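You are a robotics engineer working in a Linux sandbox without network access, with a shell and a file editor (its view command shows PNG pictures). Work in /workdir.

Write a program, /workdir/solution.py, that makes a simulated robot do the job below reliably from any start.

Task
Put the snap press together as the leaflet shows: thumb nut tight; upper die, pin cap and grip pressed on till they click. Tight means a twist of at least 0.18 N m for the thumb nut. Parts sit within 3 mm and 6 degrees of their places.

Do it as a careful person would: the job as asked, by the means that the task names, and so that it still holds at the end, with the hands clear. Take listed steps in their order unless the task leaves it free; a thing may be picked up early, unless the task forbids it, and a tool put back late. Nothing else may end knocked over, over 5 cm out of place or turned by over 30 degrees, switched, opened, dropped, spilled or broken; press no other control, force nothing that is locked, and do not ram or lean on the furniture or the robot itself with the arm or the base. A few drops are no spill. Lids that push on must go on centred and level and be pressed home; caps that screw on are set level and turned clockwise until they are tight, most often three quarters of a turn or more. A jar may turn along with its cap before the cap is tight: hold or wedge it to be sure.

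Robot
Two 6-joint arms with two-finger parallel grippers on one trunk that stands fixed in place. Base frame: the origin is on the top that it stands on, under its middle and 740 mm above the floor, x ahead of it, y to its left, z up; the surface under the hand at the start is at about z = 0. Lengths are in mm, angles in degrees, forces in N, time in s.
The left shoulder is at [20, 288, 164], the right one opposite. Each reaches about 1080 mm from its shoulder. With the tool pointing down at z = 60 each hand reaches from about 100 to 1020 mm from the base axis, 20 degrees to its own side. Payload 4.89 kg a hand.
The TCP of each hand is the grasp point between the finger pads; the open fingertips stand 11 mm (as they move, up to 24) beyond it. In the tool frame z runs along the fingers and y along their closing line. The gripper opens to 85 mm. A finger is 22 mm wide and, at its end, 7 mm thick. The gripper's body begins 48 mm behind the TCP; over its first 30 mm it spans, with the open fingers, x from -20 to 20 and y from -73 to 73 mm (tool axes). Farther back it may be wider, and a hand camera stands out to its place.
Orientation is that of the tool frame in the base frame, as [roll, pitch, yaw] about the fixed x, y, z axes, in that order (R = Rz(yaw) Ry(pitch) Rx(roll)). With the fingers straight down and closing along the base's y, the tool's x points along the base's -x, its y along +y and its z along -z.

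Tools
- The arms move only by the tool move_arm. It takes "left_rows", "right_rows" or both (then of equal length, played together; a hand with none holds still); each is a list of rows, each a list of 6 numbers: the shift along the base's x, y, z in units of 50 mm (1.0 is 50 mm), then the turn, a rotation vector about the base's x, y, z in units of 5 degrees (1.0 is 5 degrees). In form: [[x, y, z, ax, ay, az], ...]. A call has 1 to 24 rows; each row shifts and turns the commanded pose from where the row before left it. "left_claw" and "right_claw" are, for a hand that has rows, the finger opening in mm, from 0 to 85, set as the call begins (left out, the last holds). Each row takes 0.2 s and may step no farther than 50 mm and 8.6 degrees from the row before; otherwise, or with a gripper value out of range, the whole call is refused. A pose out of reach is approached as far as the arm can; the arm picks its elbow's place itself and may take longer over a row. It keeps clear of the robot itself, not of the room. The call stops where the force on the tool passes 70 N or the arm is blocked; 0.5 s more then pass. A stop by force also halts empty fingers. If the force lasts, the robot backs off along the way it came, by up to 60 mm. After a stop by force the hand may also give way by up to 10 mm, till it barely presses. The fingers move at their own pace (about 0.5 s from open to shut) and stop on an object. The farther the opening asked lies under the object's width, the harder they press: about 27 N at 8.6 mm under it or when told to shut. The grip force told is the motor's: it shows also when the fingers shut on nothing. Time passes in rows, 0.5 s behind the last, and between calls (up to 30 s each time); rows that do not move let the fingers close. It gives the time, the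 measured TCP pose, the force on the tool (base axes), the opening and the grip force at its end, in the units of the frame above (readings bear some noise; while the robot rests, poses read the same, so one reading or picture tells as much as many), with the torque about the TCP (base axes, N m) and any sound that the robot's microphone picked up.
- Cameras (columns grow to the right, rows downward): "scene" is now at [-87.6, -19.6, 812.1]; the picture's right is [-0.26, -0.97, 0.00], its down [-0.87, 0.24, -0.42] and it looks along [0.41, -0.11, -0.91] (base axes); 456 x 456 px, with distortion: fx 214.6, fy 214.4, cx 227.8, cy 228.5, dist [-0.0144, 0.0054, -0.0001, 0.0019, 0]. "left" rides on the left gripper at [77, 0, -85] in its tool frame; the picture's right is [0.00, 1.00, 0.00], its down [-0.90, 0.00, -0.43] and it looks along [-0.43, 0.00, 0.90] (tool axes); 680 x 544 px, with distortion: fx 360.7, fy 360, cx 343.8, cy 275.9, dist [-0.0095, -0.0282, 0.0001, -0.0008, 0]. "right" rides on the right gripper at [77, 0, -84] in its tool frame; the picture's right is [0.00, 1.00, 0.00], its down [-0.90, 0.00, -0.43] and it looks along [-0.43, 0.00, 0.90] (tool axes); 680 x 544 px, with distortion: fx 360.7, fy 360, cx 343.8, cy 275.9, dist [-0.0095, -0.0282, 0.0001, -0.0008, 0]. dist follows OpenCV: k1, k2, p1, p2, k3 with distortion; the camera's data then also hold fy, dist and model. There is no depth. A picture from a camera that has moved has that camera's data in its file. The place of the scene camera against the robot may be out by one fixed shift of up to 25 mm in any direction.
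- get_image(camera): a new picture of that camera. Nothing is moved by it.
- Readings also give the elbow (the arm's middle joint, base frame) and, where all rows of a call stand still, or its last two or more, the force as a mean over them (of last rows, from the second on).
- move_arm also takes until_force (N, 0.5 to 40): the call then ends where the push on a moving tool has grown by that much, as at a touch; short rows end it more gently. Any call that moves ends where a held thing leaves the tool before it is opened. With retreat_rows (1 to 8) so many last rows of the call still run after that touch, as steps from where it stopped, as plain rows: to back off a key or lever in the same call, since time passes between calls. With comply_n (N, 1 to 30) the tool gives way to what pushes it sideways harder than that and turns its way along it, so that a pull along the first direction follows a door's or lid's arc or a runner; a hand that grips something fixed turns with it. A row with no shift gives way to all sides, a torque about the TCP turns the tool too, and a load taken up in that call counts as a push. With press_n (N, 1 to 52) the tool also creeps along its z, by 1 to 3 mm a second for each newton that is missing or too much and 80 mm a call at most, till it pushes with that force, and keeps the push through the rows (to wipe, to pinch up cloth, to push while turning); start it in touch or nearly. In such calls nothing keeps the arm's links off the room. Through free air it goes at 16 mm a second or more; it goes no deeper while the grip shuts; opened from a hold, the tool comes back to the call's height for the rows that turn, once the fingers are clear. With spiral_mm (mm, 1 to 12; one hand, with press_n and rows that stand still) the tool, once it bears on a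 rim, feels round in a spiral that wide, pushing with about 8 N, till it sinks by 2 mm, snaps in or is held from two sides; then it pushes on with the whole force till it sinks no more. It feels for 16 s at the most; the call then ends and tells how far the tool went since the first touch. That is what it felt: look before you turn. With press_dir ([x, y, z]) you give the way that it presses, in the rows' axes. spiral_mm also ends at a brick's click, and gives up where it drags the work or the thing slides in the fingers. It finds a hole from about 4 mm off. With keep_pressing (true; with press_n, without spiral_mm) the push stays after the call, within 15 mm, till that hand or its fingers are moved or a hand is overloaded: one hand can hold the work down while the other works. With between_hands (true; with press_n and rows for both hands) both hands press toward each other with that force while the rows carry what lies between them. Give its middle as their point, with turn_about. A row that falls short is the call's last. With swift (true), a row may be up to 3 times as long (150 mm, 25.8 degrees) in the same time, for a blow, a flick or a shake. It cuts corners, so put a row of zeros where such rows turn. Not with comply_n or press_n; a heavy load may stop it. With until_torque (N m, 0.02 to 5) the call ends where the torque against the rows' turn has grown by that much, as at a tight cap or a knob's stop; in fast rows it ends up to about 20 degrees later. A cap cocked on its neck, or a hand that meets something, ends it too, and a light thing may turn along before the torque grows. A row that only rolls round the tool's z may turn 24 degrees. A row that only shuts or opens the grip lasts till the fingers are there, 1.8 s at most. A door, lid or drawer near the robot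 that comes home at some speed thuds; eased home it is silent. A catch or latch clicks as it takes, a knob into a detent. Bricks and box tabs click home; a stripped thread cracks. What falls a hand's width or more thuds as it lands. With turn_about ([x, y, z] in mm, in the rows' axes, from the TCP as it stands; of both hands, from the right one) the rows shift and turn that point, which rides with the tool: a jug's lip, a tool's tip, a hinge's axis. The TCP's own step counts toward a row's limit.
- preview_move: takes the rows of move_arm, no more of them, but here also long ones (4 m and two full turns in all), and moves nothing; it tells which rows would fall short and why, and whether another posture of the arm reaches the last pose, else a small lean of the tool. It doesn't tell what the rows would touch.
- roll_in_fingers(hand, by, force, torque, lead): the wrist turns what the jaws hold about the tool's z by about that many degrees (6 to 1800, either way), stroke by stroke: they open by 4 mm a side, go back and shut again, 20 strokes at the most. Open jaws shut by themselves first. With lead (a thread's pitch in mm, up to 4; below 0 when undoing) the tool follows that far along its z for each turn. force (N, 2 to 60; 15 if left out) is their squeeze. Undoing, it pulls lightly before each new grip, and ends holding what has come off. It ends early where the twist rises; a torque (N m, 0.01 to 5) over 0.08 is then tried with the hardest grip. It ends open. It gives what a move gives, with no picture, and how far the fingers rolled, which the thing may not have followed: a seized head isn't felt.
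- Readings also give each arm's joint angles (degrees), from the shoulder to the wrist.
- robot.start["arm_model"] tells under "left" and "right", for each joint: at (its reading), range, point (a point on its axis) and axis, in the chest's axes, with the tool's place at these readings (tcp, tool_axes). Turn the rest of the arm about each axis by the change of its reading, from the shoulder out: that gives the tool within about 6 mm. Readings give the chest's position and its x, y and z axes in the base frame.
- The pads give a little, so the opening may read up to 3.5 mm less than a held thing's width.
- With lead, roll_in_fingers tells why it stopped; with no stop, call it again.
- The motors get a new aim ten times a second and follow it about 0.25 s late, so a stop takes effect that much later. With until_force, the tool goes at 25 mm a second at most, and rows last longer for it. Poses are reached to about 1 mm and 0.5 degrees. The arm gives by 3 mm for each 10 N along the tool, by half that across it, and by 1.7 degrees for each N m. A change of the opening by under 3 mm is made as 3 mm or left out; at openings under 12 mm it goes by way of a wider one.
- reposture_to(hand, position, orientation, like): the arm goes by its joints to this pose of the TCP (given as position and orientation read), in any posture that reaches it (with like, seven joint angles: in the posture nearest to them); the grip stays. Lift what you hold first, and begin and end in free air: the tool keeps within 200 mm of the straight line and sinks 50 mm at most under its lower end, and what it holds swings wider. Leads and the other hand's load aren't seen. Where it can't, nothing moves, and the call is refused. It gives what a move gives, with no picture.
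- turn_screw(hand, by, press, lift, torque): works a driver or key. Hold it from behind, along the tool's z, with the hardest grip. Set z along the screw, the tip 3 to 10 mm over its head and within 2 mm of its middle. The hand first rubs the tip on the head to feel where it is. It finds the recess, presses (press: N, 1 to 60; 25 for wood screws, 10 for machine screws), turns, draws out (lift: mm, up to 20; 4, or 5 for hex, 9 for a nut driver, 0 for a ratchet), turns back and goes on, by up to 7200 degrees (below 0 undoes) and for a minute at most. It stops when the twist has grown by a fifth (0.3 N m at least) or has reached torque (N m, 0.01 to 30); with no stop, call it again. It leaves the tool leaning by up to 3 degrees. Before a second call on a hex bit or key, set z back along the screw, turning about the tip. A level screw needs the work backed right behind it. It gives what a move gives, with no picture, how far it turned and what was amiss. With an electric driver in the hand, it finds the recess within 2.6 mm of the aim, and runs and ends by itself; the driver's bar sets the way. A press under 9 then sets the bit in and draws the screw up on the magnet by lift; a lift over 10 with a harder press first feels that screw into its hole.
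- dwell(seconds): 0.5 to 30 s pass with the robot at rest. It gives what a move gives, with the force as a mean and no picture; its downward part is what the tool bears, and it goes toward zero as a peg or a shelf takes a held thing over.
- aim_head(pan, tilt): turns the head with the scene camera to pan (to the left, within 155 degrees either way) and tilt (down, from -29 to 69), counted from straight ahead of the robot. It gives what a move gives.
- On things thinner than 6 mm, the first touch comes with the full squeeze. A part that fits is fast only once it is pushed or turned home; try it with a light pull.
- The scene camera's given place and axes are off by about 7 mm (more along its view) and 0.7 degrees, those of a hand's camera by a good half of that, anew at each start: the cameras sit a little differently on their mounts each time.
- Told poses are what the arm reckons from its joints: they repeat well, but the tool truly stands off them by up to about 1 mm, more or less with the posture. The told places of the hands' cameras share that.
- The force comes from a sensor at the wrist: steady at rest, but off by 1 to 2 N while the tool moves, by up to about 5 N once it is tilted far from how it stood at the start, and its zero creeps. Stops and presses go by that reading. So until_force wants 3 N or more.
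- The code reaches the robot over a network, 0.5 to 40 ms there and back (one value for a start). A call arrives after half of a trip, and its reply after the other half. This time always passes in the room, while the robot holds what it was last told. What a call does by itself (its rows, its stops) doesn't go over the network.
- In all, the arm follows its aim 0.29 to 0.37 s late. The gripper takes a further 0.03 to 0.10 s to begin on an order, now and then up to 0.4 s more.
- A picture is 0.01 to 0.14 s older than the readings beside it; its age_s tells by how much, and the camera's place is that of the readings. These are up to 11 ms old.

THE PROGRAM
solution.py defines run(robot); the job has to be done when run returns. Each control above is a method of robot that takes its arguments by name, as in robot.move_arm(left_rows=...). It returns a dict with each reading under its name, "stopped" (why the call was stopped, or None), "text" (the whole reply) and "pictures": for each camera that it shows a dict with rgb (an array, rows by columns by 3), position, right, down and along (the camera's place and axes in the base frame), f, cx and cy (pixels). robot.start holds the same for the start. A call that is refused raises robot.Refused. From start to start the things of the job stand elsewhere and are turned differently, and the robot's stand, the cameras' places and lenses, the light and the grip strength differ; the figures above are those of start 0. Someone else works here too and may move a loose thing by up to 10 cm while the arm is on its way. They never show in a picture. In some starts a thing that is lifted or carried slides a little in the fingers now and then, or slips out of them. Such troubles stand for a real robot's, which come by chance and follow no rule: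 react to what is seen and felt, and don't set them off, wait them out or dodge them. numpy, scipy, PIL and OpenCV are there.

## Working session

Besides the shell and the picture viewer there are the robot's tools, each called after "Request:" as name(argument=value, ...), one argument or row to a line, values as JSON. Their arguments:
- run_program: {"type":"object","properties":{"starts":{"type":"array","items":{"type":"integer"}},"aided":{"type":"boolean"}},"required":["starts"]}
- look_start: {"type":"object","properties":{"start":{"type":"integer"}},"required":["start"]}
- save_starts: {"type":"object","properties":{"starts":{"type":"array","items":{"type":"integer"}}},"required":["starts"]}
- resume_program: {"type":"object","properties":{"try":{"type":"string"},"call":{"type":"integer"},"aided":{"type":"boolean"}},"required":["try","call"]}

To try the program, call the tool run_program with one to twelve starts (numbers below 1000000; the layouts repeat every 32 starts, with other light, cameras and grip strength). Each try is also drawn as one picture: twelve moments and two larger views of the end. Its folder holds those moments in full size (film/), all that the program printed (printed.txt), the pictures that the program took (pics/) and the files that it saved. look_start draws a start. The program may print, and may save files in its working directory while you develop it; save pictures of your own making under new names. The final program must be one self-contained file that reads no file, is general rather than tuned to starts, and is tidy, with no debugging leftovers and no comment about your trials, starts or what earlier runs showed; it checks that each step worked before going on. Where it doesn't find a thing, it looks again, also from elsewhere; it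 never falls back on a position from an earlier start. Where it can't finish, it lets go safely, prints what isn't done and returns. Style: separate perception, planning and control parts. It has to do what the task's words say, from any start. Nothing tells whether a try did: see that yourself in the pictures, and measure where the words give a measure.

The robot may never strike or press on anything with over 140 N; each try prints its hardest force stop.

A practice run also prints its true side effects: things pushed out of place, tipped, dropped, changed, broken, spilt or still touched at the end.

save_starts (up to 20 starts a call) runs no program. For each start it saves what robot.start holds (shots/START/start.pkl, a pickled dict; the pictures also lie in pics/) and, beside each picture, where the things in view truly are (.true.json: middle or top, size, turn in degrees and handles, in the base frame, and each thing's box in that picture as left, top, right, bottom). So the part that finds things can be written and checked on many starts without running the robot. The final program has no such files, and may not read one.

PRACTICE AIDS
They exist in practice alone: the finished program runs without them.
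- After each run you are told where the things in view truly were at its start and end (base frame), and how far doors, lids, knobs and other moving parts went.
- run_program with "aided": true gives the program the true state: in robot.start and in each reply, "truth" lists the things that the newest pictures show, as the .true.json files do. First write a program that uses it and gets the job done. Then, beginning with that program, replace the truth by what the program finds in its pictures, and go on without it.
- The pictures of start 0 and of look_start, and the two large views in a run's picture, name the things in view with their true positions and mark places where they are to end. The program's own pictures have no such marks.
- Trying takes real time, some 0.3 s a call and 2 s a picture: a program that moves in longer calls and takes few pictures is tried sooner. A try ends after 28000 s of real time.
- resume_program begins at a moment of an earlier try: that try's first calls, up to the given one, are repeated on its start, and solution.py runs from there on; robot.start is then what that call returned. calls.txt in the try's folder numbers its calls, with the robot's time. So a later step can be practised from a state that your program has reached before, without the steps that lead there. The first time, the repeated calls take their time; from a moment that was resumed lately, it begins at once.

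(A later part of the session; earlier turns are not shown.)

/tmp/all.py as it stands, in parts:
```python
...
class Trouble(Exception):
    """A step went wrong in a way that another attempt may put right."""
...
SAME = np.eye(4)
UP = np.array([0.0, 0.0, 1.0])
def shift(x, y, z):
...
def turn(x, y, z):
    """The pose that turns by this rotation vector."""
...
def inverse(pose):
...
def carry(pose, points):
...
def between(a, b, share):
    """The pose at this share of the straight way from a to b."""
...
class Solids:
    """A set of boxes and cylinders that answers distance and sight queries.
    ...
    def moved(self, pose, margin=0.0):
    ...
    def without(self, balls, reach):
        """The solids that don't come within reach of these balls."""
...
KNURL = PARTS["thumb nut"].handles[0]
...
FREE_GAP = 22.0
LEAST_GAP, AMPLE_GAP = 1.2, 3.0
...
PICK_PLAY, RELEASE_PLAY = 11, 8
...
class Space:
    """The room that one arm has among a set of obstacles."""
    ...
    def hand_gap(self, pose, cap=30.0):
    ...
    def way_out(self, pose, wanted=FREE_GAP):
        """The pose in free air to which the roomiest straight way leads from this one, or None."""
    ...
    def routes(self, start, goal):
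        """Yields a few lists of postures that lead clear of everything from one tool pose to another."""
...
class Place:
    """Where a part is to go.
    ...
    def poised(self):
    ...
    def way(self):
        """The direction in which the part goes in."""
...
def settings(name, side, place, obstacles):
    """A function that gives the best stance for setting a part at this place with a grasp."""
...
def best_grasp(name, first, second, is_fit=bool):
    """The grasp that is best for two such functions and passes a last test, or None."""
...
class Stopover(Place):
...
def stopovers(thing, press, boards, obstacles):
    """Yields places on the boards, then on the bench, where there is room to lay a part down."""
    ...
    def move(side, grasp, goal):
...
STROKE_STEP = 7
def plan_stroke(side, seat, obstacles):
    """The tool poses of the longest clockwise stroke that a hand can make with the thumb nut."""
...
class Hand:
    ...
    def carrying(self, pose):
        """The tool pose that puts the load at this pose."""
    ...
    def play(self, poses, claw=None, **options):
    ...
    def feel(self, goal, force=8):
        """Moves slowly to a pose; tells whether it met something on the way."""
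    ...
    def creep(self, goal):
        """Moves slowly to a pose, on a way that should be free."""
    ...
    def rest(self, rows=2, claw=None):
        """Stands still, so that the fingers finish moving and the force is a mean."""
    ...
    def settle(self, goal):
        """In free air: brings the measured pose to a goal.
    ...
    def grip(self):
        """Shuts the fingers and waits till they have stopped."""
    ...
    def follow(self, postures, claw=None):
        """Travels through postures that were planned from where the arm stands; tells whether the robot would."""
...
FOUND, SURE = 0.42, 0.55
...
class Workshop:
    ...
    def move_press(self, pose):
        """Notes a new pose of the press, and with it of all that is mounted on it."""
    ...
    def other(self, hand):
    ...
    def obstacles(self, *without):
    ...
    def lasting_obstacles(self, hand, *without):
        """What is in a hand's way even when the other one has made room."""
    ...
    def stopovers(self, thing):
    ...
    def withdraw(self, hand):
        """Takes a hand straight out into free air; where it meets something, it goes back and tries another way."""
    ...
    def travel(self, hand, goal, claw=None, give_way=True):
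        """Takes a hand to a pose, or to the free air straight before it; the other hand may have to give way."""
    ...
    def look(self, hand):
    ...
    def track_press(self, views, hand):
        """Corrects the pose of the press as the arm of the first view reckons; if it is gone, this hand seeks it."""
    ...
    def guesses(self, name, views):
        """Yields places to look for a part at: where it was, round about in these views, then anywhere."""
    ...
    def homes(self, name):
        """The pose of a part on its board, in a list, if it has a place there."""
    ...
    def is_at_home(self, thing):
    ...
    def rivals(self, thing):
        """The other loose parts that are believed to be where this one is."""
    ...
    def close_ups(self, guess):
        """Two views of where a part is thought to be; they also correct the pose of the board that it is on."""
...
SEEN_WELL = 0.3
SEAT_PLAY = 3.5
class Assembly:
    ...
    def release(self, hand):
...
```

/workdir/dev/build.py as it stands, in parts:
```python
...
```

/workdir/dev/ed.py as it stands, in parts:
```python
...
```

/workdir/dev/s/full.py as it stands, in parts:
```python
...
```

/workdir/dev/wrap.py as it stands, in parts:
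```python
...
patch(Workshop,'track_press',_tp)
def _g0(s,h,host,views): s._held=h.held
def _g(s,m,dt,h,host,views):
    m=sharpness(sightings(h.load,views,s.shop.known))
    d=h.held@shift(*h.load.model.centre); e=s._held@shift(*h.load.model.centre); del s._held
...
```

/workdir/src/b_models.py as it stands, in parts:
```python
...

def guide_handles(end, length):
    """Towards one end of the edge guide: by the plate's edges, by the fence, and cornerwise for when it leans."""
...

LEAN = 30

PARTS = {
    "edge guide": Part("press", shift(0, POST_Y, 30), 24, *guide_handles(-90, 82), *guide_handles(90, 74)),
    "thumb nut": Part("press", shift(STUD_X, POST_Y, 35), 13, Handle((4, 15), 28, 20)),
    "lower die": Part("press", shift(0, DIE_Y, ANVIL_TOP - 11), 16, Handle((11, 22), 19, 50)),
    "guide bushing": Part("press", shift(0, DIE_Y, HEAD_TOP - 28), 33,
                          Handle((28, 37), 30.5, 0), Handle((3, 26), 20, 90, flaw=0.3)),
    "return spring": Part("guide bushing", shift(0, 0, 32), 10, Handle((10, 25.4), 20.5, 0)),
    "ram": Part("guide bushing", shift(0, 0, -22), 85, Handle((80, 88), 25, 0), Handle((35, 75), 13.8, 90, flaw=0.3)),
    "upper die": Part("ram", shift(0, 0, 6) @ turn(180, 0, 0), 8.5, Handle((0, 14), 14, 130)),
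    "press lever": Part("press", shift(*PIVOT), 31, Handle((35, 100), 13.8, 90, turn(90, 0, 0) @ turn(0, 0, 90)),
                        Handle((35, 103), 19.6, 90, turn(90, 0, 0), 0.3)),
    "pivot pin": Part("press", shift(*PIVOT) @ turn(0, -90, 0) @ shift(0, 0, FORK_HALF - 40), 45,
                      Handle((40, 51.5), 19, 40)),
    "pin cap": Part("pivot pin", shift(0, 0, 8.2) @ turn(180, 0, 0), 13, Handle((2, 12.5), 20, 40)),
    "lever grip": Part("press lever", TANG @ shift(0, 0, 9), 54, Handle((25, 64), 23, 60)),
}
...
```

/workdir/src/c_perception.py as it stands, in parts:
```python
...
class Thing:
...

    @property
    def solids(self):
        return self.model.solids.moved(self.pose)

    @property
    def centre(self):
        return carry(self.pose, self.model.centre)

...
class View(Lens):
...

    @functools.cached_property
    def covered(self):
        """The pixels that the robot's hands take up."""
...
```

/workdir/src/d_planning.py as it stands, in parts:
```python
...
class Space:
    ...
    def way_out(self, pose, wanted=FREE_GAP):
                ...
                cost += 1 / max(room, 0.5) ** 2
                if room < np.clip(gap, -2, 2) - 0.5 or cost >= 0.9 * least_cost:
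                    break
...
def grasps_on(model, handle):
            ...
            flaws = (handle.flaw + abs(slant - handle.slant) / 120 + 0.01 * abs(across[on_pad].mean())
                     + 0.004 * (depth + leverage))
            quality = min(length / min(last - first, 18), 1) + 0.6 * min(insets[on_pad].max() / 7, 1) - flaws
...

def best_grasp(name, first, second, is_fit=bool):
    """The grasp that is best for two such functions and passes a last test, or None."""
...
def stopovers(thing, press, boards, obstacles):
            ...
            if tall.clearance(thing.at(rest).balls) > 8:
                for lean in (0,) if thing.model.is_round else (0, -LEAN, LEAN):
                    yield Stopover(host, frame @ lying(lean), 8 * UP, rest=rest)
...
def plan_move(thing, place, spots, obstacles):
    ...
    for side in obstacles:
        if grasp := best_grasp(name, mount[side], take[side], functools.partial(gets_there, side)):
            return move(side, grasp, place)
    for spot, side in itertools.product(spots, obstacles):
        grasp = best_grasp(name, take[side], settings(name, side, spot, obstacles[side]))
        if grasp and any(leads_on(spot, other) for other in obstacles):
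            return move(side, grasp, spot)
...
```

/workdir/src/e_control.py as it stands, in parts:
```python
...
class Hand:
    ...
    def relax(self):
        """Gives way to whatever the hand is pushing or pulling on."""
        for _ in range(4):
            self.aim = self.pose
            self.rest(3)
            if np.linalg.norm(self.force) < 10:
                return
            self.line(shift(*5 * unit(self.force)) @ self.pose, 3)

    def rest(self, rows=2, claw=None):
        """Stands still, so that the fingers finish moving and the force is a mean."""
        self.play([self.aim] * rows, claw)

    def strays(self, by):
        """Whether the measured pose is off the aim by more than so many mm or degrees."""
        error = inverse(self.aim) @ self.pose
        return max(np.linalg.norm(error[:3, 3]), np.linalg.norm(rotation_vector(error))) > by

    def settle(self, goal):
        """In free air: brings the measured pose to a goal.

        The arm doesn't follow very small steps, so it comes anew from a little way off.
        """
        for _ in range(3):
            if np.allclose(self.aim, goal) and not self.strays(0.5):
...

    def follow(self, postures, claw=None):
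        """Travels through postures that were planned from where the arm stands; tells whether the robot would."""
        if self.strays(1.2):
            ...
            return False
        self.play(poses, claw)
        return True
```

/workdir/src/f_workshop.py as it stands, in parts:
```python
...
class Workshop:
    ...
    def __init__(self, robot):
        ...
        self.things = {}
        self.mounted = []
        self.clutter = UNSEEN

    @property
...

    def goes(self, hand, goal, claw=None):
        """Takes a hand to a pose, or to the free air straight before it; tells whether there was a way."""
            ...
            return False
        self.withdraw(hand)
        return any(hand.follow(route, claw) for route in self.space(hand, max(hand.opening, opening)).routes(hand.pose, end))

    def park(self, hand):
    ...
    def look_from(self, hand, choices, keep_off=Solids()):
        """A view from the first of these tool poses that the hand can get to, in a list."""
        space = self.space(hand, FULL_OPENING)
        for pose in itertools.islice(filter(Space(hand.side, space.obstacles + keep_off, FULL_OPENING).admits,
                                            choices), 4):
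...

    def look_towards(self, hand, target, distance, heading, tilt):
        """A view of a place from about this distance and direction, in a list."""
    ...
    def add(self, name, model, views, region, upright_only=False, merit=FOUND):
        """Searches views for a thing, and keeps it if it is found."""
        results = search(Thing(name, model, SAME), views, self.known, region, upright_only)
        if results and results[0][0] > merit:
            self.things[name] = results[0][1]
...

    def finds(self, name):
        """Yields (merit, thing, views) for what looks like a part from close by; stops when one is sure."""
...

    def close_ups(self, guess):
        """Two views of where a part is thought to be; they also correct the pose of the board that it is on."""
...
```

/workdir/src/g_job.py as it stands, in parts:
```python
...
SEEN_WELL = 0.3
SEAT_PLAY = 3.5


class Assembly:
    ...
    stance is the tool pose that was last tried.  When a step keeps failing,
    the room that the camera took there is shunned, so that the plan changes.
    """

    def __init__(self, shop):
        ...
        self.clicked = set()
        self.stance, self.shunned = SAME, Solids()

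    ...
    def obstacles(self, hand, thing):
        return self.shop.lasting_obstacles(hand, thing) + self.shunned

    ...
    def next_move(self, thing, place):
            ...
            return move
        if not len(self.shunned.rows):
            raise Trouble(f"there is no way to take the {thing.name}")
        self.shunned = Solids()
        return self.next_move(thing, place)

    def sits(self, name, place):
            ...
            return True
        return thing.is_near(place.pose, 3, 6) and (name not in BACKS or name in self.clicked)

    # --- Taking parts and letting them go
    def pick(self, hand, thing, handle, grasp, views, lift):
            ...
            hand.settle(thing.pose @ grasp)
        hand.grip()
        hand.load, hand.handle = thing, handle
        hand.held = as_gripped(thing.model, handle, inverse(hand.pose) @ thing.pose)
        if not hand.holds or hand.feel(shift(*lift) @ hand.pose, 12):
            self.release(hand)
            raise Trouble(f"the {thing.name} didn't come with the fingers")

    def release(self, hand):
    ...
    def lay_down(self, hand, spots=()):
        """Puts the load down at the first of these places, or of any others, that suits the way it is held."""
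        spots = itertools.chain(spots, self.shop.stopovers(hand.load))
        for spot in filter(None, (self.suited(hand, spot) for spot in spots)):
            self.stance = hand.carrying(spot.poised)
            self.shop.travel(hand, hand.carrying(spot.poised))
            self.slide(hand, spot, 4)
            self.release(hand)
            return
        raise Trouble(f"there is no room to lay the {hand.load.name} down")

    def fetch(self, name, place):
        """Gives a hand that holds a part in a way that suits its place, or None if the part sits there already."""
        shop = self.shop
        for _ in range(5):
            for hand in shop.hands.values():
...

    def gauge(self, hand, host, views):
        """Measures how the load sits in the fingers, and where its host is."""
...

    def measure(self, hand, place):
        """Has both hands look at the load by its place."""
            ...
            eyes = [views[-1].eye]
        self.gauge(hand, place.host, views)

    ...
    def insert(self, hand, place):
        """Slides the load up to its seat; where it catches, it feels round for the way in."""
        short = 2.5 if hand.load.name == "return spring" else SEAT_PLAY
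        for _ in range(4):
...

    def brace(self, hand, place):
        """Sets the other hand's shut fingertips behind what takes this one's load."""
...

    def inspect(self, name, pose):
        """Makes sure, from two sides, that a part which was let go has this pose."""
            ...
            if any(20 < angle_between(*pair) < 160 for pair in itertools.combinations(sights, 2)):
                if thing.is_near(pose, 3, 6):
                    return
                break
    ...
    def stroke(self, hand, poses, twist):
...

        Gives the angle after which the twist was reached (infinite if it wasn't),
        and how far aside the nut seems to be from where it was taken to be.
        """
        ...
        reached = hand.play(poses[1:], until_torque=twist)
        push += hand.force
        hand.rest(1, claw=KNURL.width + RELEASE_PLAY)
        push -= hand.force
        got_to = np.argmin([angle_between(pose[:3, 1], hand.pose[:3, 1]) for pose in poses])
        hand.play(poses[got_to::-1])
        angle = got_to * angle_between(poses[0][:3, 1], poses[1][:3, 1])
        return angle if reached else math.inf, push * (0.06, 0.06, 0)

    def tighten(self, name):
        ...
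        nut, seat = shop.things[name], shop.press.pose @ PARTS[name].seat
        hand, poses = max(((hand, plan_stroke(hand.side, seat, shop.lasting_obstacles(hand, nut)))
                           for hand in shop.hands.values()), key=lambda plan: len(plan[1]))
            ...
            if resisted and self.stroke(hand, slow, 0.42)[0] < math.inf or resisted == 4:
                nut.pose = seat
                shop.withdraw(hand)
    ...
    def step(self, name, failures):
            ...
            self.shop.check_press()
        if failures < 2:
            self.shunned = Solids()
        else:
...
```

```bash
cd /workdir; cp -r src /tmp/src_bak6; cat > /tmp/e1.py <<'EOF'
exec(open('/workdir/dev/ed.py').read())
# --- 1 narrower opening
cut(E,'    def follow(self, postures, claw=None):','        """Travels','    def follow(self, postures):\n')
sub(E,'        self.play(poses, claw)\n        return True','        self.play(poses)\n        return True')
sub(F,'''        self.withdraw(hand)
        return any(hand.follow(route, claw) for route in self.space(hand, max(hand.opening, opening)).routes(hand.pose, end))
''','''        self.withdraw(hand)
        return self.crosses(hand, end, opening)
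''')
sub(F,'''    def goes(self, hand, goal, claw=None):''','''    def crosses(self, hand, goal, opening):
        """Takes a hand through free air, its fingers no wider apart than need be; tells whether there was a way."""
        if opening < hand.opening - 1 and self.space(hand, opening).hand_gap(hand.pose) > AMPLE_GAP:
            hand.rest(1, opening)
        if not any(map(hand.follow, self.space(hand).routes(hand.pose, goal))):
            return False
        if abs(opening - hand.opening) > 1 and not hand.load:
            hand.rest(1, opening)
        return True

    def goes(self, hand, goal, claw=None):''')
cut(F,'''        space = self.space(hand, FULL_OPENING)
        for pose in itertools.islice''','    def look_towards','''        space = Space(hand.side, self.space(hand).obstacles + keep_off, FULL_OPENING)
        for pose in itertools.islice(filter(space.admits, choices), 4):
            if self.crosses(hand, pose, FULL_OPENING):
                return [self.look(hand)]
        return []

''')
# --- 2 way out, relaxing
sub(D,'if room < np.clip(gap, -2, 2) - 0.5 or cost','if room < np.clip(gap, -2, 2) - 0.5 - (FREE_GAP - wanted) / 7 or cost')
sub(D,'''    @functools.cache
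    def gets_there(side, grasp):''','''    def gets_at(side, grasp):
        space = Space(side, obstacles[side], grasp.handle.width + PICK_PLAY)
        return space.way_out(thing.pose @ grasp.poses[take[side](grasp)[1]]) is not None

    @functools.cache
    def gets_there(side, grasp):''')
sub(D,'''        if grasp := best_grasp(name, mount[side], take[side], functools.partial(gets_there, side)):
            return move(side, grasp, place)''','''        grasp = best_grasp(name, mount[side], take[side], lambda each: gets_there(side, each) and gets_at(side, each))
        if grasp:
            return move(side, grasp, place)''')
sub(D,'''settings(name, side, spot, obstacles[side]))
        if grasp and''','''settings(name, side, spot, obstacles[side]),
                           functools.partial(gets_at, side))
        if grasp and''')
sub(D,'is_fit=bool','is_fit')
sub(G,'''    the room that the camera took there is shunned, so that the plan changes.
''','''    the room that the camera took there is shunned, so that the plan changes.
    When there is no plan, daring tells how much closer the hands may come to things.
''')
sub(G,'self.stance, self.shunned = SAME, Solids()','self.stance, self.shunned, self.daring = SAME, Solids(), 0\n        self.taken_at = {}')
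sub(G,'return self.shop.lasting_obstacles(hand, thing) + self.shunned','return self.shop.lasting_obstacles(hand, thing).moved(SAME, self.daring) + self.shunned')
sub(G,'''        if not len(self.shunned.rows):
            raise Trouble(f"there is no way to take the {thing.name}")
        self.shunned = Solids()
''','''        if len(self.shunned.rows):
            self.shunned = Solids()
        elif self.daring < 2:
            self.daring += 1
        else:
            raise Trouble(f"there is no way to take the {thing.name}")
''')
sub(G,'''        if failures < 2:
            self.shunned = Solids()''','''        self.daring = 0
        if failures < 2:
            self.shunned = Solids()''')
# --- 9 guide
cut(B if False else '/workdir/src/b_models.py','def guide_handles','PARTS = {','''LEAN = 30


def guide_handles(yaw, length):
    """Towards one end of the edge guide: by the fence or the plate's edges.

    When it leans it can be taken cornerwise, and when it stands on its side by the plate's faces.
    """
    axis = turn(0, 0, yaw) @ turn(0, 90, 0)
    return (Handle((-5, 38), 4, 70, shift(0, -13.1, 17) @ axis),
            Handle((42, length), 29.7, 70, shift(0, 0, 3) @ axis),
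            Handle((-5, 38), 4.85, 70, shift(0, 9, 2.4) @ turn(-90, 0, 0) @ axis),
            *(Handle((42, length), 28.1, 70, shift(0, 0, 2.4) @ axis @ turn(0, 0, lean), 0.5, 5.5)
              for lean in (-LEAN, LEAN)))


''')
sub(B,'shift(0, POST_Y, 30), 24, *guide_handles(-90, 82), *guide_handles(90, 74)','shift(0, POST_Y, 30), 40, *guide_handles(180, 82), *guide_handles(0, 74)')
sub(D,'+ 0.004 * (depth + leverage))','+ 0.004 * depth + 0.012 * leverage)')
sub(D,'else (0, -LEAN, LEAN):','else (0, -LEAN, LEAN, 55):')
# --- 10 lay down
cut(G,'''        """Puts the load down at the first''','    def fetch','''        """Puts the load down at the first of these places, or of any others, that suits the way it is held.

        Failing that, the hand feels its way back down to where it took the load.
        """
        shop = self.shop
        origin = Place(shop.press, inverse(shop.press.pose) @ self.taken_at[hand.load.name] @ hand.held, 70 * UP)
        spots = itertools.chain(spots, shop.stopovers(hand.load))
        spot = next(filter(None, (self.suited(hand, spot) for spot in spots)), origin)
        self.stance = hand.carrying(spot.poised)
        shop.travel(hand, self.stance)
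        self.slide(hand, spot, 4)
        self.release(hand)

''')
sub(G,'''        hand.grip()
        hand.load, hand.handle = thing, handle
''','''        hand.grip()
        if thing.name not in self.taken_at or thing.centre[2] < PLATE_TOP:
            self.taken_at[thing.name] = hand.pose
        hand.load, hand.handle = thing, handle
''')
# --- 4, 5 inserting
cut(G,'''        short = 2.5 if hand.load.name''','    def brace(self','''        for _ in range(4):
            caught = self.slide(hand, place)
            if caught < SEAT_PLAYS.get(hand.load.name, SEAT_PLAY):
                return
            hand.play([hand.aim] * 2, press_n=8, press_dir=place.way.tolist(), spiral_mm=3)
            left = self.depth_left(hand, place)
            if left > caught - 1.2:
                break
            place = place.at(shift(*left * place.way) @ hand.pose @ hand.held)
        if left > SEAT_PLAY:
            raise Trouble(f"the {hand.load.name} doesn't go in")

    def insert_lever(self, hand, place):
        """Lowers the lever into the fork; where it catches on a cheek, it tries a little to the side."""
        for aside in (0, 0.6, -0.6, 0, 1.1, -1.1, 1.6, -1.6, 2.1, -2.1):
            tried = place.at(place.pose @ shift(aside, 0, 0))
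            hand.settle(hand.carrying(tried.poised))
            if self.slide(hand, tried, 4) < SEAT_PLAY:
                return
        raise Trouble("the press lever doesn't go in")

''')
sub(G,'SEAT_PLAY = 3.5\n','SEAT_PLAY = 3.5\nSEAT_PLAYS = {"thumb nut": 1.2, "return spring": 2.5}\n')
# --- 6 gauge
cut(G,'    def gauge(self','    def measure','''    def gauge(self, hand, place, views):
        """Measures how the load sits in the fingers, and where its host is, most of all where they are to meet."""
        shop, thing, host, known = self.shop, hand.load, place.host, self.shop.known
        shop.track_press(views, shop.other(hand))
        pinch = hand.pose @ shift(0, 0, fingertip(hand.opening) - 8)
        thing.pose = slid(thing, pinch, views, known)
        press, mate = shop.press.at(shop.press.pose), host.at(host.pose)
        seen = sightings(press, views, known) + sightings(thing, views, known)
        freedoms = [(thing, IN_FINGERS, pinch), (press, (1, 1, 0.5, 0.05, 0.05, 0.5))]
        if host is not shop.press:
            seen += sightings(mate, views, known)
            freedoms.append((mate, (0.7, 0.7, 0.7, 1.5, 1.5, 0 if host.model.is_round else 1.5), host.pose))
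        fit(seen, freedoms + [(view, BETWEEN_ARMS) for view in views[1:]], (10, 6, 4, 3, 2, 2), place.poised[:3, 3])
        if sharpness(sightings(thing, views, known)) > SEEN_WELL:
            hand.held = inverse(hand.pose) @ thing.pose
            shop.move_press(press.pose)
            if host is not shop.press:
                host.pose = mate.pose

''')
sub(G,'self.gauge(hand, place.host, views)','self.gauge(hand, place, views)')
sub(W,'def _g0(s,h,host,views): s._held=h.held\ndef _g(s,m,dt,h,host,views):\n','def _g0(s,h,pl,views): s._held=h.held\ndef _g(s,m,dt,h,pl,views):\n    host=pl.host\n')
# --- 7 straighten, lenient
sub(G,'''        return thing.is_near(place.pose, 3, 6) and (name not in BACKS or name in self.clicked)
''','''        return self.is_at(thing, place.pose) and (name not in BACKS or name in self.clicked)

    def is_at(self, thing, pose):
        """What has clicked is home on its host, and may have swung with it."""
        return thing.is_near(pose, *((8, 10) if thing.name in self.clicked else (3, 6)))
''')
sub(G,'                if thing.is_near(pose, 3, 6):\n','                if self.is_at(thing, pose):\n')
sub(G,'''    def inspect(self, name, pose):''','''    def straighten(self, hand, lever):
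        """Swings the lever, by the grip on it, into the middle of the play that it has in the fork."""
        pivot = self.shop.press.pose @ PARTS[lever.name].seat
        x, y, _ = carry(inverse(pivot) @ hand.pose @ hand.held, hand.load.model.centre)
        hand.feel(pivot @ turn(0, 0, -math.degrees(math.atan2(x, -y))) @ inverse(pivot) @ hand.pose)
        lever.pose = pivot

    def inspect(self, name, pose):''')
sub(G,'''            raise
        self.release(hand)
''','''            raise
        if name == "lever grip":
            self.straighten(hand, place.host)
        self.release(hand)
''')
EOF
python3 /tmp/e1.py && python3 dev/build.py dev/s/full.py; W=250 dev/seg.sh 40 70 100 150; W=250 dev/seg.sh 40 64 125 205 | cut -c1-250
```

```text
2747 lines
#101 t201 follow 0.65 d[-0.06 0.47 0.22] thumb nut c[228.92 269.7 12.01] ax[-0.71 0. 0.71] err[ 0.92 -0.3 0.01] tilt 45
#107 t209 picked thumb nut opening 26.9 cpu 0s
#107 t209 == state picked thumb nut
#119 t231 press [0.55, 0.63, 0.63] [329.83 -21.83 -0.47 -0.02 -0.02 -0.17] [330.0, -20.0, 98.0]
#119 t231 gauge 0.66 h80 t49 camup views 3 d[-1. -0.07 -0.79] r[0.03 1.81 0.04] slack [0. 0. 0.] [-1.2 0.9 -0.3] [-1.13 0.97 -0.19] thumb nut c[258.44 -16.51 62.23] ax[-0. -0.02 1. ] err[-0.56 -1.51 -0.77] tilt 1 | host [0. 0. 0.]
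#123 t238 [move_arm] {'until_force': 6} l:p[257.7 -26.9 66.5] F[-0.8 0.3 -0.4] T[ 0.07 -0.09 -0.1 ] o26.9 g28.3 stop=stopped in row 7 (left hand): ASKED 
#123 t238 slide left -0.10 F[-0.8 0.3 -0.4] off [-0.37 -0.22 -0.1 0.08 0.13 -0.1 ]
#129 t244 inspect [0.71, 0.58] off [ 0.08 -0.42 0.37] thumb nut c[259.9 -17.02 47.86] ax[-0. 0. 1.] err[-0.1 -2.02 -0.14] tilt 0
#130 t245 TROUBLE thumb nut : the left arm finds no free way @ ['step', 'tighten', 'travel', 'park', 'travel'] l:[249.5 -74.2 69.9] h80 t48 camup o36.0 F[-1.2 0.8 -2.3] r:[383.3 -14.7 173.3] h-180 t45 camup o85.0 F[ 1.3 -1.2 0.3]
#130 t245 == state trouble
#135 t256 press [0.61] [330.3 -20.25 0.11 -0.02 0.01 -0.16] [330.0, -20.0, 98.0]
#143 t269 search 0.61 thumb nut c[260.03 -14.84 47.73] ax[-0. 0. 1.] err[ 0.03 0.16 -0.27] tilt 0 2s
#146 t282 TROUBLE thumb nut : the right arm finds no free way @ ['step', 'tighten', 'travel', 'travel'] l:[500.4 409. 399.5] h-90 t0 camup o85.0 F[-0.1 0. 0.2] r:[387.2 -15.5 182.7] h-180 t45 camup o85.0 F[ 0.3 -0.4 -0.4]
#146 t282 == state trouble
#125 t292 search 0.78 thumb nut c[216.58 119.05 6.96] ax[-0. -0. 1.] err[ 0.58 -0.95 -1.04] tilt 0 2s
#125 t292 plan left w28 to seat tip r0.5 h3.9 pick h140 t10 camup 6s
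#128 t303 follow 0.63 d[-0.22 -0.23 0.39] thumb nut c[216.36 118.82 7.35] ax[-0. 0. 1.] err[ 0.36 -1.18 -0.65] tilt 0
#134 t310 follow 0.52 d[-0.14 -0.11 0.22] thumb nut c[216.22 118.71 7.57] ax[-0. 0. 1.] err[ 0.22 -1.29 -0.43] tilt 0
#138 t316 picked thumb nut opening 27.5 cpu 0s
#138 t316 == state picked thumb nut
#152 t343 press [0.26, 0.53, 0.61] [ 328.34 -121.87 0.74 -0.06 -0.01 -0.15] [330.0, -120.0, 98.0]
#152 t343 slid search 2s [-1.57 0.14 2.56 -0.02 -0.46 0.01]
#152 t343 gauge 0.47 h-21 t10 camup views 3 d[-1.61 0.22 2.6 ] r[-0.02 -0.77 0.02] slack [0. 0. 0.] [0.48 0.86 0.3 ] [0.38 0.28 0.8 ] thumb nut c[ 257.13 -115.3 59.02] ax[ 0.02 -0. 1. ] err[-1.87 -0.3 -2.98] tilt 1 | host [0. 0. 0.]
#155 t350 [move_arm] {'until_force': 6} l:p[ 255.6 -115.4 74. ] F[0.1 0. 0.5] T[0.01 0.06 0. ] o27.5 g37.1 stop=stopped in row 7 (left hand): ASKED 
#155 t350 slide left 2.16 F[0.1 0. 0.5] off [ 0.38 -0.24 2.16 -0.16 0.06 0.06]
#175 t379 inspect [0.3, 0.49, 0.12, 0.16, 0.22, 0.14] off [ 2.68 -1.58 -3.13] thumb nut c[ 261.03 -118.23 45.59] ax[ 0.01 -0.02 1. ] err[-17.97 40.77 19.59] tilt 0
#175 t379 TROUBLE thumb nut : the thumb nut doesn't sit at its place @ ['step', 'mount', '_in', 'inspect'] l:[ 272.2 -118.4 130. ] h-0 t15 camdn o85.3 F[ 0.2 0.3 -0.9] r:[ 348.6 -169.2 139.6] h150 t55 camdn o85.3 F[-1.4 -1. -0.1]
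#175 t379 == state trouble
#181 t385 press [0.67] [ 330.06 -121.43 0.1 -0.01 -0.02 -0.23] [330.0, -120.0, 98.0]
#188 t395 search 0.71 thumb nut c[ 279.13 -160.72 24.87] ax[-0. -0. 1.] err[ 0.13 -1.72 -1.13] tilt 0 2s
#188 t395 plan right w28 to seat tip r0.0 h5.4 pick h90 t0 camup 10s
#190 t411 TROUBLE thumb nut : the right arm finds no free way @ ['step', 'mount', 'fetch', 'pick', 'travel', 'travel'] l:[499.4 308.9 400.4] h-45 t0 camdn o85.3 F[ 0.9 -0.4 -0.6] r:[ 352.2 -172.3 141.9] h150 t55 camdn o85.3 F[-1.4 -0.6 -0.7]
#190 t411 == state trouble
#195 t417 press [0.6] [ 329.86 -121.46 0.06 -0.01 0.01 -0.24] [330.0, -120.0, 98.0]
#203 t438 search 0.74 thumb nut c[ 276.67 -161.24 26.17] ax[-0. -0. 1.] err[-2.33 -2.24 0.17] tilt 0 3s
#203 t438 plan none 40s
#203 t438 plan none 25s
#203 t438 TROUBLE thumb nut : there is no way to take the thumb nut @ ['step', 'mount', 'fetch', 'next_move', 'next_move'] l:[280.4 -60.4 298.4] h-45 t20 camdn o85.3 F[ 0.8 0.1 -0.2] r:[ 344.9 -198.1 64.5] h150 t40 camup o85.3 F[-1.1 -1.1 -0.2]
#203 t438 == state trouble
```

```bash
cd /workdir; for s in 64 67 68 76 82 85 87 94 95; do echo == $s; grep -E "stroke 0|until_torque.*ASKED|until_torque.*stopped" runs/040_start$s/log.txt | sed -E 's/ +/ /g; s/stop=stopped in//; s/\[move_arm\] //; s/the torque.*//' | cut -c1-200 | tail -12; done
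```

```text
== 64
#445 t993 {'until_torque': 0.24} r:p[ 251.5 -117.8 64. ] F[-0.7 -0.2 2.6] T[-0.18 0.18 -0.29] o26.9 g36.7  row 4 (right hand): 
#448 t995 stroke 0.24 reached 21.000000002766207 aside [-0.15 0.02 0. ] nut -102.0 [259.0, -117.0, 42.0]
#451 t1005 {'until_torque': 0.42} r:p[ 251.2 -115.7 64. ] F[1.3 1.8 0.1] T[-0.22 0.15 -0.06] o26.9 g37.1  row 22 (right hand): 
#454 t1010 stroke 0.42 reached 35.00000007510167 aside [0.02 0.1 0. ] nut -115.0 [259.0, -117.0, 42.0]
== 67
#441 t966 {'until_torque': 0.24} l:p[250.6 30. 64.7] F[0.1 0.2 0.1] T[ 0.01 -0.05 -0.22] o26.7 g25.6  row 6 (left hand): 
#444 t968 stroke 0.24 reached 21.000000002799247 aside [-0.01 -0.02 0. ] nut -39.0 [259.0, 35.0, 42.0]
#447 t975 {'until_torque': 0.42} l:p[249.7 29.6 63.7] F[-0.1 0.5 -0.3] T[ 0.04 -0.02 -0.13] o26.7 g26.1  row 16 (left hand): 
#450 t980 stroke 0.42 reached 24.500000052512846 aside [-0.11 0.04 0. ] nut -40.0 [259.0, 35.0, 42.0]
== 68
#204 t444 {'until_torque': 0.24} l:p[249.5 34.5 63.4] F[ 0.3 -0.4 -0.3] T[-0.02 -0.01 -0.19] o26.5 g38.0  row 9 (left hand): 
#207 t448 stroke 0.24 reached 56.00000000746675 aside [-0.08 0.08 0. ] nut -34.0 [259.0, 35.0, 42.0]
#210 t451 {'until_torque': 0.24} l:p[253.4 26.3 63.1] F[-1.9 0.7 0.8] T[-0.03 -0.04 -0.37] o28.1 g37.4  row 2 (left hand): 
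#213 t453 stroke 0.24 reached 0.0 aside [-0.1 0.07 -0. ] nut -30.0 [259.0, 35.0, 42.0]
#216 t459 {'until_torque': 0.42} l:p[251.5 28.7 63. ] F[ 1. -1.3 0.2] T[ 0.23 0.22 -0.13] o26.5 g37.3  row 12 (left hand): 
#219 t463 stroke 0.42 reached 17.500000037505007 aside [-0.25 0.07 0. ] nut -34.0 [259.0, 35.0, 42.0]
== 76
#262 t587 stroke 0.24 reached 14.000000001866583 aside [ 0.12 -0.13 -0. ] nut -95.0 [259.0, 34.0, 42.0]
#268 t603 stroke 0.42 reached inf aside [-0.16 0.07 0. ] nut -96.0 [259.0, 34.0, 42.0]
#270 t606 {'until_torque': 0.24} l:p[251.9 27.1 63.8] F[-0.1 1.3 -0.6] T[-0.07 -0.16 -0.32] o26.8 g22.0  row 3 (left hand): 
#273 t608 stroke 0.24 reached 14.000000001866583 aside [-0.14 0.11 0. ] nut -96.0 [259.0, 34.0, 42.0]
#279 t623 stroke 0.42 reached inf aside [-0.07 0.15 0. ] nut -97.0 [259.0, 34.0, 42.0]
#281 t626 {'until_torque': 0.24} l:p[250.8 26.3 63.7] F[-0.1 0.9 -0.8] T[ 0.09 -0.1 -0.28] o26.8 g21.9  row 3 (left hand): 
#284 t628 stroke 0.24 reached 14.000000001866583 aside [-0.1 0.09 0. ] nut -97.0 [259.0, 34.0, 42.0]
#290 t643 stroke 0.42 reached inf aside [-0.04 0.03 0. ] nut -98.0 [259.0, 34.0, 42.0]
#351 t743 {'until_torque': 0.24} l:p[252. 27.5 62.2] F[-0.5 2.3 -0.3] T[ 0. 0.04 -0.21] o26.8 g21.6  row 4 (left hand): 
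#354 t745 stroke 0.24 reached 14.000000001866583 aside [-0.21 0.19 0. ] nut -98.0 [259.0, 34.0, 42.0]
#357 t750 {'until_torque': 0.42} l:p[251.7 27.7 63.2] F[ 0.9 0. -0.6] T[ 0. -0.05 -0.28] o26.8 g21.6  row 13 (left hand): 
#360 t754 stroke 0.42 reached 17.50000003751334 aside [-0.24 0.05 0. ] nut -98.0 [259.0, 34.0, 42.0]
== 82
#241 t476 {'until_torque': 0.24} l:p[251.1 41.9 64.1] F[ 0.4 -1.3 -1.4] T[ 0.07 -0.05 0.06] o26.6 g23.1  row 15 (left hand): 
#244 t481 stroke 0.24 reached 98.00000001306829 aside [-0.12 -0.04 0. ] nut -118.0 [259.0, 34.0, 43.0]
#247 t486 {'until_torque': 0.24} l:p[251.3 41.3 64. ] F[ 1.1 -1.1 -1.6] T[ 0.11 -0.07 0.06] o27.4 g23.1  row 15 (left hand): 
#250 t491 stroke 0.24 reached 98.00000001306829 aside [ 0.14 -0.07 -0. ] nut 142.0 [259.0, 34.0, 43.0]
#253 t497 {'until_torque': 0.24} l:p[250.6 40.8 64.2] F[-0.5 -0.3 0.1] T[ 0.12 -0.11 0.09] o28.1 g22.6  row 15 (left hand): 
#256 t502 stroke 0.24 reached 98.00000001306829 aside [0.07 0.05 0. ] nut 47.0 [259.0, 34.0, 43.0]
#259 t506 {'until_torque': 0.24} l:p[249.1 35.1 63.9] F[ 2.4 -0.2 -0.8] T[-0.01 -0.04 -0.22] o26.6 g22.5  row 10 (left hand): 
#262 t510 stroke 0.24 reached 63.00000000840104 aside [0.07 0.02 0. ] nut -6.0 [259.0, 34.0, 42.0]
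#265 t513 {'until_torque': 0.24} l:p[252.8 24.7 64.7] F[3.8 0.2 1.4] T[-0.09 0.47 0.05] o27.8 g22.8  row 2 (left hand): 
#268 t515 stroke 0.24 reached 0.0 aside [ 0.05 -0.1 0. ] nut -8.0 [259.0, 34.0, 42.0]
#271 t524 {'until_torque': 0.42} l:p[249.1 30.4 64.3] F[2.1 0.8 0. ] T[ 0.01 0.13 -0.28] o26.6 g23.2  row 23 (left hand): 
#274 t530 stroke 0.42 reached 36.75000007876927 aside [0.01 0. 0. ] nut -16.0 [259.0, 34.0, 42.0]
== 85
#240 t466 {'until_torque': 0.24} r:p[ 252.3 -112.2 64.5] F[-1.9 -0.5 1.3] T[-0.01 -0.27 -0.11] o26.7 g21.2  row 12 (right hand): 
#243 t470 stroke 0.24 reached 70.00000000933343 aside [-0.12 0.02 0. ] nut 2.0 [259.0, -116.0, 42.0]
#246 t472 {'until_torque': 0.24} r:p[ 252.5 -119.9 65.2] F[-0.9 1.3 1. ] T[-0.1 -0.09 -0.07] o26.7 g21.8  row 2 (right hand): 
#249 t474 stroke 0.24 reached 0.0 aside [-0.03 0.05 0. ] nut 2.0 [259.0, -116.0, 42.0]
#255 t489 stroke 0.42 reached inf aside [-0.08 -0.07 0. ] nut 0.0 [258.0, -116.0, 42.0]
#257 t491 {'until_torque': 0.24} r:p[ 252.1 -119.8 64.8] F[-0.6 1.1 1.1] T[-0.06 -0.14 -0.13] o26.7 g21.8  row 2 (right hand): 
#260 t493 stroke 0.24 reached 0.0 aside [0.05 0.18 0. ] nut 0.0 [258.0, -116.0, 42.0]
#263 t496 {'until_torque': 0.42} r:p[ 252. -119.9 64.8] F[-0.8 1.6 0.6] T[-0.19 -0.22 -0.21] o26.7 g21.7  row 3 (right hand): 
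#266 t498 stroke 0.42 reached 0.0 aside [-0.2 0.13 0. ] nut 0.0 [258.0, -117.0, 42.0]
== 87
#214 t461 {'until_torque': 0.24} l:p[249.5 34.4 63.1] F[ 1.4 -2.1 -0.7] T[0.12 0.09 0.05] o27.4 g41.8  row 8 (left hand): 
#217 t465 stroke 0.24 reached 42.00000000560038 aside [-0.07 0.08 0. ] nut 154.0 [259.0, 35.0, 42.0]
#220 t468 {'until_torque': 0.24} l:p[251.6 27.6 64. ] F[ 2.6 0.1 -1.8] T[ 0.18 0.04 -0.31] o26.2 g41.6  row 3 (left hand): 
#223 t470 stroke 0.24 reached 0.0 aside [ 0.2 -0.07 0. ] nut 154.0 [259.0, 35.0, 42.0]
#226 t473 {'until_torque': 0.42} l:p[251.4 27.7 64. ] F[ 1.6 0.4 -2.3] T[ 0.17 -0.02 -0.32] o26.2 g41.7  row 4 (left hand): 
#229 t475 stroke 0.42 reached 1.7500000037511259 aside [ 0.04 -0.06 0. ] nut 154.0 [259.0, 35.0, 42.0]
== 94
#202 t449 {'until_torque': 0.24} l:p[249.5 36.6 63.7] F[ 0.2 -0.7 -0.4] T[ 0.06 -0.1 -0.28] o26.4 g23.3  row 12 (left hand): 
#205 t453 stroke 0.24 reached 77.00000001026564 aside [ 0.04 -0.04 0. ] nut -156.0 [259.0, 34.0, 42.0]
#208 t456 {'until_torque': 0.24} l:p[253.1 26.2 63.2] F[ 1.8 -0.7 -0.8] T[-0.03 -0.02 -0.38] o26.8 g24.6  row 4 (left hand): 
#211 t458 stroke 0.24 reached 7.000000000933239 aside [ 0.29 -0.19 0. ] nut -161.0 [259.0, 35.0, 42.0]
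#217 t473 stroke 0.42 reached inf aside [-0.07 0.03 0. ] nut -163.0 [259.0, 35.0, 42.0]
#219 t475 {'until_torque': 0.24} l:p[252.3 26.4 63.5] F[-0.6 1.3 -0.5] T[-0.12 -0.07 -0.25] o26.8 g24.1  row 3 (left hand): 
#222 t478 stroke 0.24 reached 14.000000001866479 aside [-0.11 0.03 0. ] nut -163.0 [259.0, 35.0, 42.0]
#225 t482 {'until_torque': 0.42} l:p[251.8 25.8 63.6] F[-1.1 1.2 -0.4] T[-0.11 -0.13 -0.23] o26.8 g23.3  row 9 (left hand): 
#228 t486 stroke 0.42 reached 12.250000026253506 aside [-0.17 0.07 0. ] nut -163.0 [259.0, 35.0, 42.0]
== 95
#200 t439 {'until_torque': 0.24} l:p[249.4 35.9 63.8] F[ 1.9 -0.9 1. ] T[-0.15 0.11 -0.23] o26.8 g23.9  row 11 (left hand): 
#203 t443 stroke 0.24 reached 70.00000000933449 aside [-0.07 -0.02 0. ] nut 174.0 [259.0, 35.0, 42.0]
#206 t446 {'until_torque': 0.24} l:p[254.6 25.3 63.9] F[0.4 2.7 2.5] T[-0.05 0.04 -0.41] o26.8 g24.2  row 2 (left hand): 
#209 t448 stroke 0.24 reached 0.0 aside [-0.06 0.14 0. ] nut 169.0 [259.0, 35.0, 42.0]
#212 t451 {'until_torque': 0.42} l:p[253.4 24.5 63.8] F[-1.6 1.4 3.2] T[-0.21 0.1 -0.23] o26.8 g23.9  row 4 (left hand): 
#215 t453 stroke 0.42 reached 3.500000007501418 aside [-0.23 0.13 0. ] nut 169.0 [259.0, 35.0, 42.0]
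```

```bash
cd /workdir; cat > /tmp/e2.py <<'EOF'
exec(open('/workdir/dev/ed.py').read())
sub(E,'''    @property
    def holds(self):''','''    @property
    def twist(self):
        """The torque on the tool about the vertical, in N m."""
        return self.readings[self.side + "_wrist_torque"][2]

    @property
    def holds(self):''')
sub(G,'''        push += hand.force
        hand.rest(1, claw=KNURL.width + RELEASE_PLAY)
        push -= hand.force
''','''        push, borne = push + hand.force, hand.twist
        hand.rest(1, claw=KNURL.width + RELEASE_PLAY)
        push, borne = push - hand.force, borne - hand.twist
''')
sub(G,'return angle if reached else math.inf, push * (0.06, 0.06, 0)','return angle if reached or abs(borne) > TIGHT else math.inf, push * (0.06, 0.06, 0)')
sub(G,'''        Gives the angle after which the twist was reached (infinite if it wasn't),
        and how far aside the nut seems to be from where it was taken to be.''','''        Gives the angle after which the twist was reached or the nut stood tight (infinite if neither),
        and how far aside the nut seems to be from where it was taken to be.''')
sub(G,'SEAT_PLAY = 3.5\n','TIGHT, FIRM = 0.24, 0.42\nSEAT_PLAY = 3.5\n')
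cut(G,'        hand, poses = max(((hand, plan_stroke','                nut.pose = seat','''        hand, poses = max(((hand, plan_stroke(hand.side, seat, self.obstacles(hand, nut)))
                           for hand in shop.hands.values()), key=lambda plan: len(plan[1]))
        if len(poses) < 7:
            self.shunned = Solids()
            raise Trouble(f"there is no room to turn the {name}")
        self.stance = poses[0]
        shop.travel(hand, poses[0], KNURL.width + RELEASE_PLAY)
        hand.creep(poses[0])
        resisted = 0
        for _ in range(4000 // (STROKE_STEP * (len(poses) - 1))):
            angle, aside = self.stroke(hand, poses, TIGHT)
            poses = [shift(*aside) @ pose for pose in poses]
            hand.play(poses[:1])
            resisted = resisted + 1 if angle < 40 else max(resisted - 1, 0)
            slow = [between(a, b, share / 4) for a, b in zip(poses[:6], poses[1:]) for share in range(4)]
            if angle < 40 and self.stroke(hand, slow, FIRM)[0] < math.inf or resisted == 5:
''')
# --- 8 thresholds
sub(F,'''        self.mounted = []
''','''        self.mounted = []
        self.misses = collections.Counter()
''')
cut(F,'    def finds(self, name):','    def close_ups','''    def least_merit(self, thing):
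        """Grey parts have many look-alikes, so they have to show better, till they have been missed a few times."""
        doubtful = thing.model.colour == "grey" and not self.is_at_home(thing)
        return FOUND + doubtful * 0.03 * max(3 - self.misses[thing.name], 0)

    def finds(self, name):
        """Yields (merit, thing, views) for what looks like a part from close by; stops when one is sure."""
        seen = []
        for guess in self.guesses(name, seen):
            for again in (False, True):
                views = self.close_ups(guess)
                seen += views
                if len(views) < 2:
                    break
                region = [(middle - reach, middle + reach) for middle, reach in zip(guess.centre, (20, 20, 12))]
                known = [other for other in self.known if other not in self.rivals(guess)]
                merit, guess = search(guess, views, known, region, tried=[guess.pose, *self.homes(name)])[0]
                if merit < 0.3:
                    break
                if merit > self.least_merit(guess):
                    yield merit, guess, views
                    if merit > SURE or self.is_at_home(guess) or (again and guess.model.is_round):
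                        return

    def locate(self, name):
        """Finds a loose part afresh; gives the views that show it."""
        last = {name: self.things[name]} if name in self.things else {}
        for _, thing, views in by_score(self.finds(name), 1):
            for rival in self.rivals(thing):
                del self.things[rival.name]
            self.things[name] = thing
            self.clutter = self.clutter.without(thing.balls, 15)
            return views
        self.things.update(last)
        self.misses[name] += 1
        raise Trouble(f"the {name} is not to be found")

''')
sub(F,'''        results = search(Thing(name, model, SAME), views, self.known, region, upright_only)
''','''        tried = [self.things[name].pose] if name in self.things else []
        results = search(Thing(name, model, SAME), views, self.known, region, upright_only, tried)
''')
EOF
python3 /tmp/e2.py && python3 dev/build.py dev/s/full.py; export OMP_NUM_THREADS=1; (python3 /tmp/t42.py - 040_start67 040_start87 040_start75 > /tmp/o1.txt 2>&1 &); python3 /tmp/t42.py - 040_start64 040_start70 040_start82; cat /tmp/o1.txt
```

```text
2767 lines
040_start64 edge guide 0.61 [np.float64(0.44), np.float64(-0.27)] err [ 2.97 -1.52 -7.27] tilt 37/38 16s
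040_start64 lever grip 0.67 [np.float64(0.26), np.float64(0.24)] err [-2.08 -0.73  1.69] tilt 86/87 12s
040_start64 guide bushing 0.67 [np.float64(0.08)] err [-0.09 -1.77 -0.49] tilt 0/0 8s
040_start64 return spring 0.51 [np.float64(0.43)] err [-1.59 -2.13  1.53] tilt 85/90 7s
040_start64 thumb nut 0.76 [np.float64(0.3), np.float64(0.28)] err [ 0.23 -0.81 -1.28] tilt 0/0 9s
040_start64 pin cap 0.64 [] err [-2.14 -1.93 -0.04] tilt 0/0 6s
040_start70 edge guide 0.71 [np.float64(0.45)] err [-1.48 -0.98 -8.58] tilt 1/0 14s
040_start70 lever grip 0.61 [np.float64(0.32), np.float64(0.29)] err [-1.41 -0.9  -0.66] tilt 99/98 13s
040_start70 guide bushing 0.65 [] err [-0.21 -0.27 -1.17] tilt 0/0 7s
040_start70 return spring 0.58 [np.float64(0.51), np.float64(0.31)] err [-1.35 -0.57  0.61] tilt 91/90 7s
040_start70 thumb nut 0.57 [np.float64(0.29), np.float64(0.28)] err [-0.9  -0.66 -2.  ] tilt 0/45 6s
040_start70 pin cap 0.57 [np.float64(0.24)] err [-1.02 -0.66  0.08] tilt 0/0 5s
040_start82 edge guide 0.53 [np.float64(0.46), np.float64(0.33)] err [-1.82 -2.03 -8.68] tilt 15/10 20s
040_start82 lever grip 0.64 [np.float64(0.38), np.float64(0.3)] err [-2.39 -1.85 -0.75] tilt 89/89 14s
040_start82 guide bushing 0.57 [] err [ 0.22 -0.14 -2.07] tilt 2/0 7s
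040_start82 return spring 0.57 [np.float64(0.44), np.float64(0.31)] err [ 0.73 -0.38  0.34] tilt 0/0 4s
040_start82 thumb nut 0.73 [np.float64(0.28), np.float64(0.24)] err [ 0.17  0.85 -1.65] tilt 0/0 8s
040_start82 pin cap 0.69 [np.float64(0.44), np.float64(0.33)] err [-3.13 -1.28  1.03] tilt 0/0 7s
040_start67 edge guide 0.48 [np.float64(0.46), np.float64(0.3)] err [-2.49  1.28 -8.  ] tilt 25/25 17s
040_start67 lever grip 0.67 [np.float64(0.34), np.float64(0.33)] err [0.38 1.79 0.72] tilt 86/87 13s
040_start67 guide bushing 0.70 [] err [ 0.59  0.41 -0.15] tilt 0/0 8s
040_start67 return spring 0.64 [np.float64(0.44), np.float64(0.36)] err [0.54 0.59 0.16] tilt 0/0 5s
040_start67 thumb nut 0.72 [np.float64(0.31), np.float64(0.24)] err [ 0.72  0.72 -0.17] tilt 0/0 7s
040_start67 pin cap 0.66 [np.float64(0.35), np.float64(0.29)] err [0.94 1.09 1.17] tilt 0/0 9s
040_start87 edge guide 0.69 [np.float64(0.44)] err [ 0.99 -1.6  -9.08] tilt 4/0 11s
040_start87 lever grip 0.37 [np.float64(0.33), np.float64(0.31)] err [238.48 595.74 -34.85] tilt 87/0 9s
040_start87 guide bushing 0.64 [] err [ 1.93 -0.48  0.8 ] tilt 79/79 5s
040_start87 return spring 0.52 [np.float64(0.4), np.float64(0.33)] err [ 1.95 -0.52  0.93] tilt 99/90 4s
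040_start87 thumb nut 0.68 [np.float64(0.29), np.float64(0.28)] err [ 1.4  -0.78 -1.21] tilt 0/0 6s
040_start87 pin cap 0.63 [np.float64(0.22)] err [ 1.18 -0.75 -0.6 ] tilt 0/0 6s
040_start75 edge guide 0.57 [np.float64(0.47), np.float64(0.31)] err [-4.1   1.49 -7.18] tilt 44/31 17s
040_start75 lever grip 0.73 [np.float64(0.34), np.float64(0.29)] err [-0.06  0.7  -1.01] tilt 89/89 9s
040_start75 guide bushing 0.67 [] err [-0.24  0.64  0.2 ] tilt 0/0 8s
040_start75 return spring 0.68 [np.float64(0.44)] err [-0.53  0.95 -0.03] tilt 0/0 4s
040_start75 thumb nut 0.75 [np.float64(0.31), np.float64(0.28)] err [-0.5   0.52 -0.07] tilt 0/0 6s
040_start75 pin cap 0.71 [np.float64(0.22)] err [-0.2   1.43 -0.49] tilt 0/0 9s
```

```bash
cd /workdir; python3 - <<'E'
import json,glob
for k in range(32):
    T={}
    for f in glob.glob(f'/workdir/shots/{k}/pics/*.true.json'):
        d=json.load(open(f)); d=d if isinstance(d,list) else d.get('things',d)
        T.update({t['name']:t for t in d})
    b=T['lever board']
    print(k,b['centre'],b['yaw'],*[f"{n[-5:]} {T[n]['centre']} t{T[n]['tilt']}" for n in('lever grip','edge guide') if n in T])
E
```

```text
0 [335.0, -398.0, 15.0] -90.0 guide [302.0, -357.0, 26.0] t38
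1 [345.0, -304.0, 15.0] -91.0  grip [252.0, -447.0, 12.0] t89 guide [344.0, -309.0, 29.0] t0
2 [339.0, -352.0, 15.0] -95.0  grip [277.0, -403.0, 20.0] t89 guide [339.0, -357.0, 29.0] t0
3 [332.0, -256.0, 15.0] -94.0  grip [373.0, -367.0, 19.0] t87 guide [369.0, -247.0, 24.0] t25
4 [340.0, -245.0, 15.0] -90.0  grip [259.0, -368.0, 16.0] t96 guide [334.0, -309.0, 26.0] t9
5 [357.0, -251.0, 15.0] -88.0  grip [316.0, -399.0, 12.0] t89 guide [357.0, -256.0, 29.0] t0
6 [340.0, -295.0, 15.0] -90.0  grip [319.0, -421.0, 17.0] t98 guide [376.0, -300.0, 29.0] t0
7 [340.0, -245.0, 15.0] -90.0  grip [314.0, -401.0, 12.0] t89 guide [340.0, -250.0, 29.0] t0
8 [340.0, -295.0, 15.0] -90.0  grip [361.0, -428.0, 12.0] t89 guide [367.0, -259.0, 29.0] t0
9 [340.0, -395.0, 15.0] -90.0  grip [280.0, -432.0, 20.0] t89 guide [340.0, -400.0, 29.0] t0Traceback (most recent call last):
  File "<stdin>", line 7, in <module>
KeyError: 'lever board'
```

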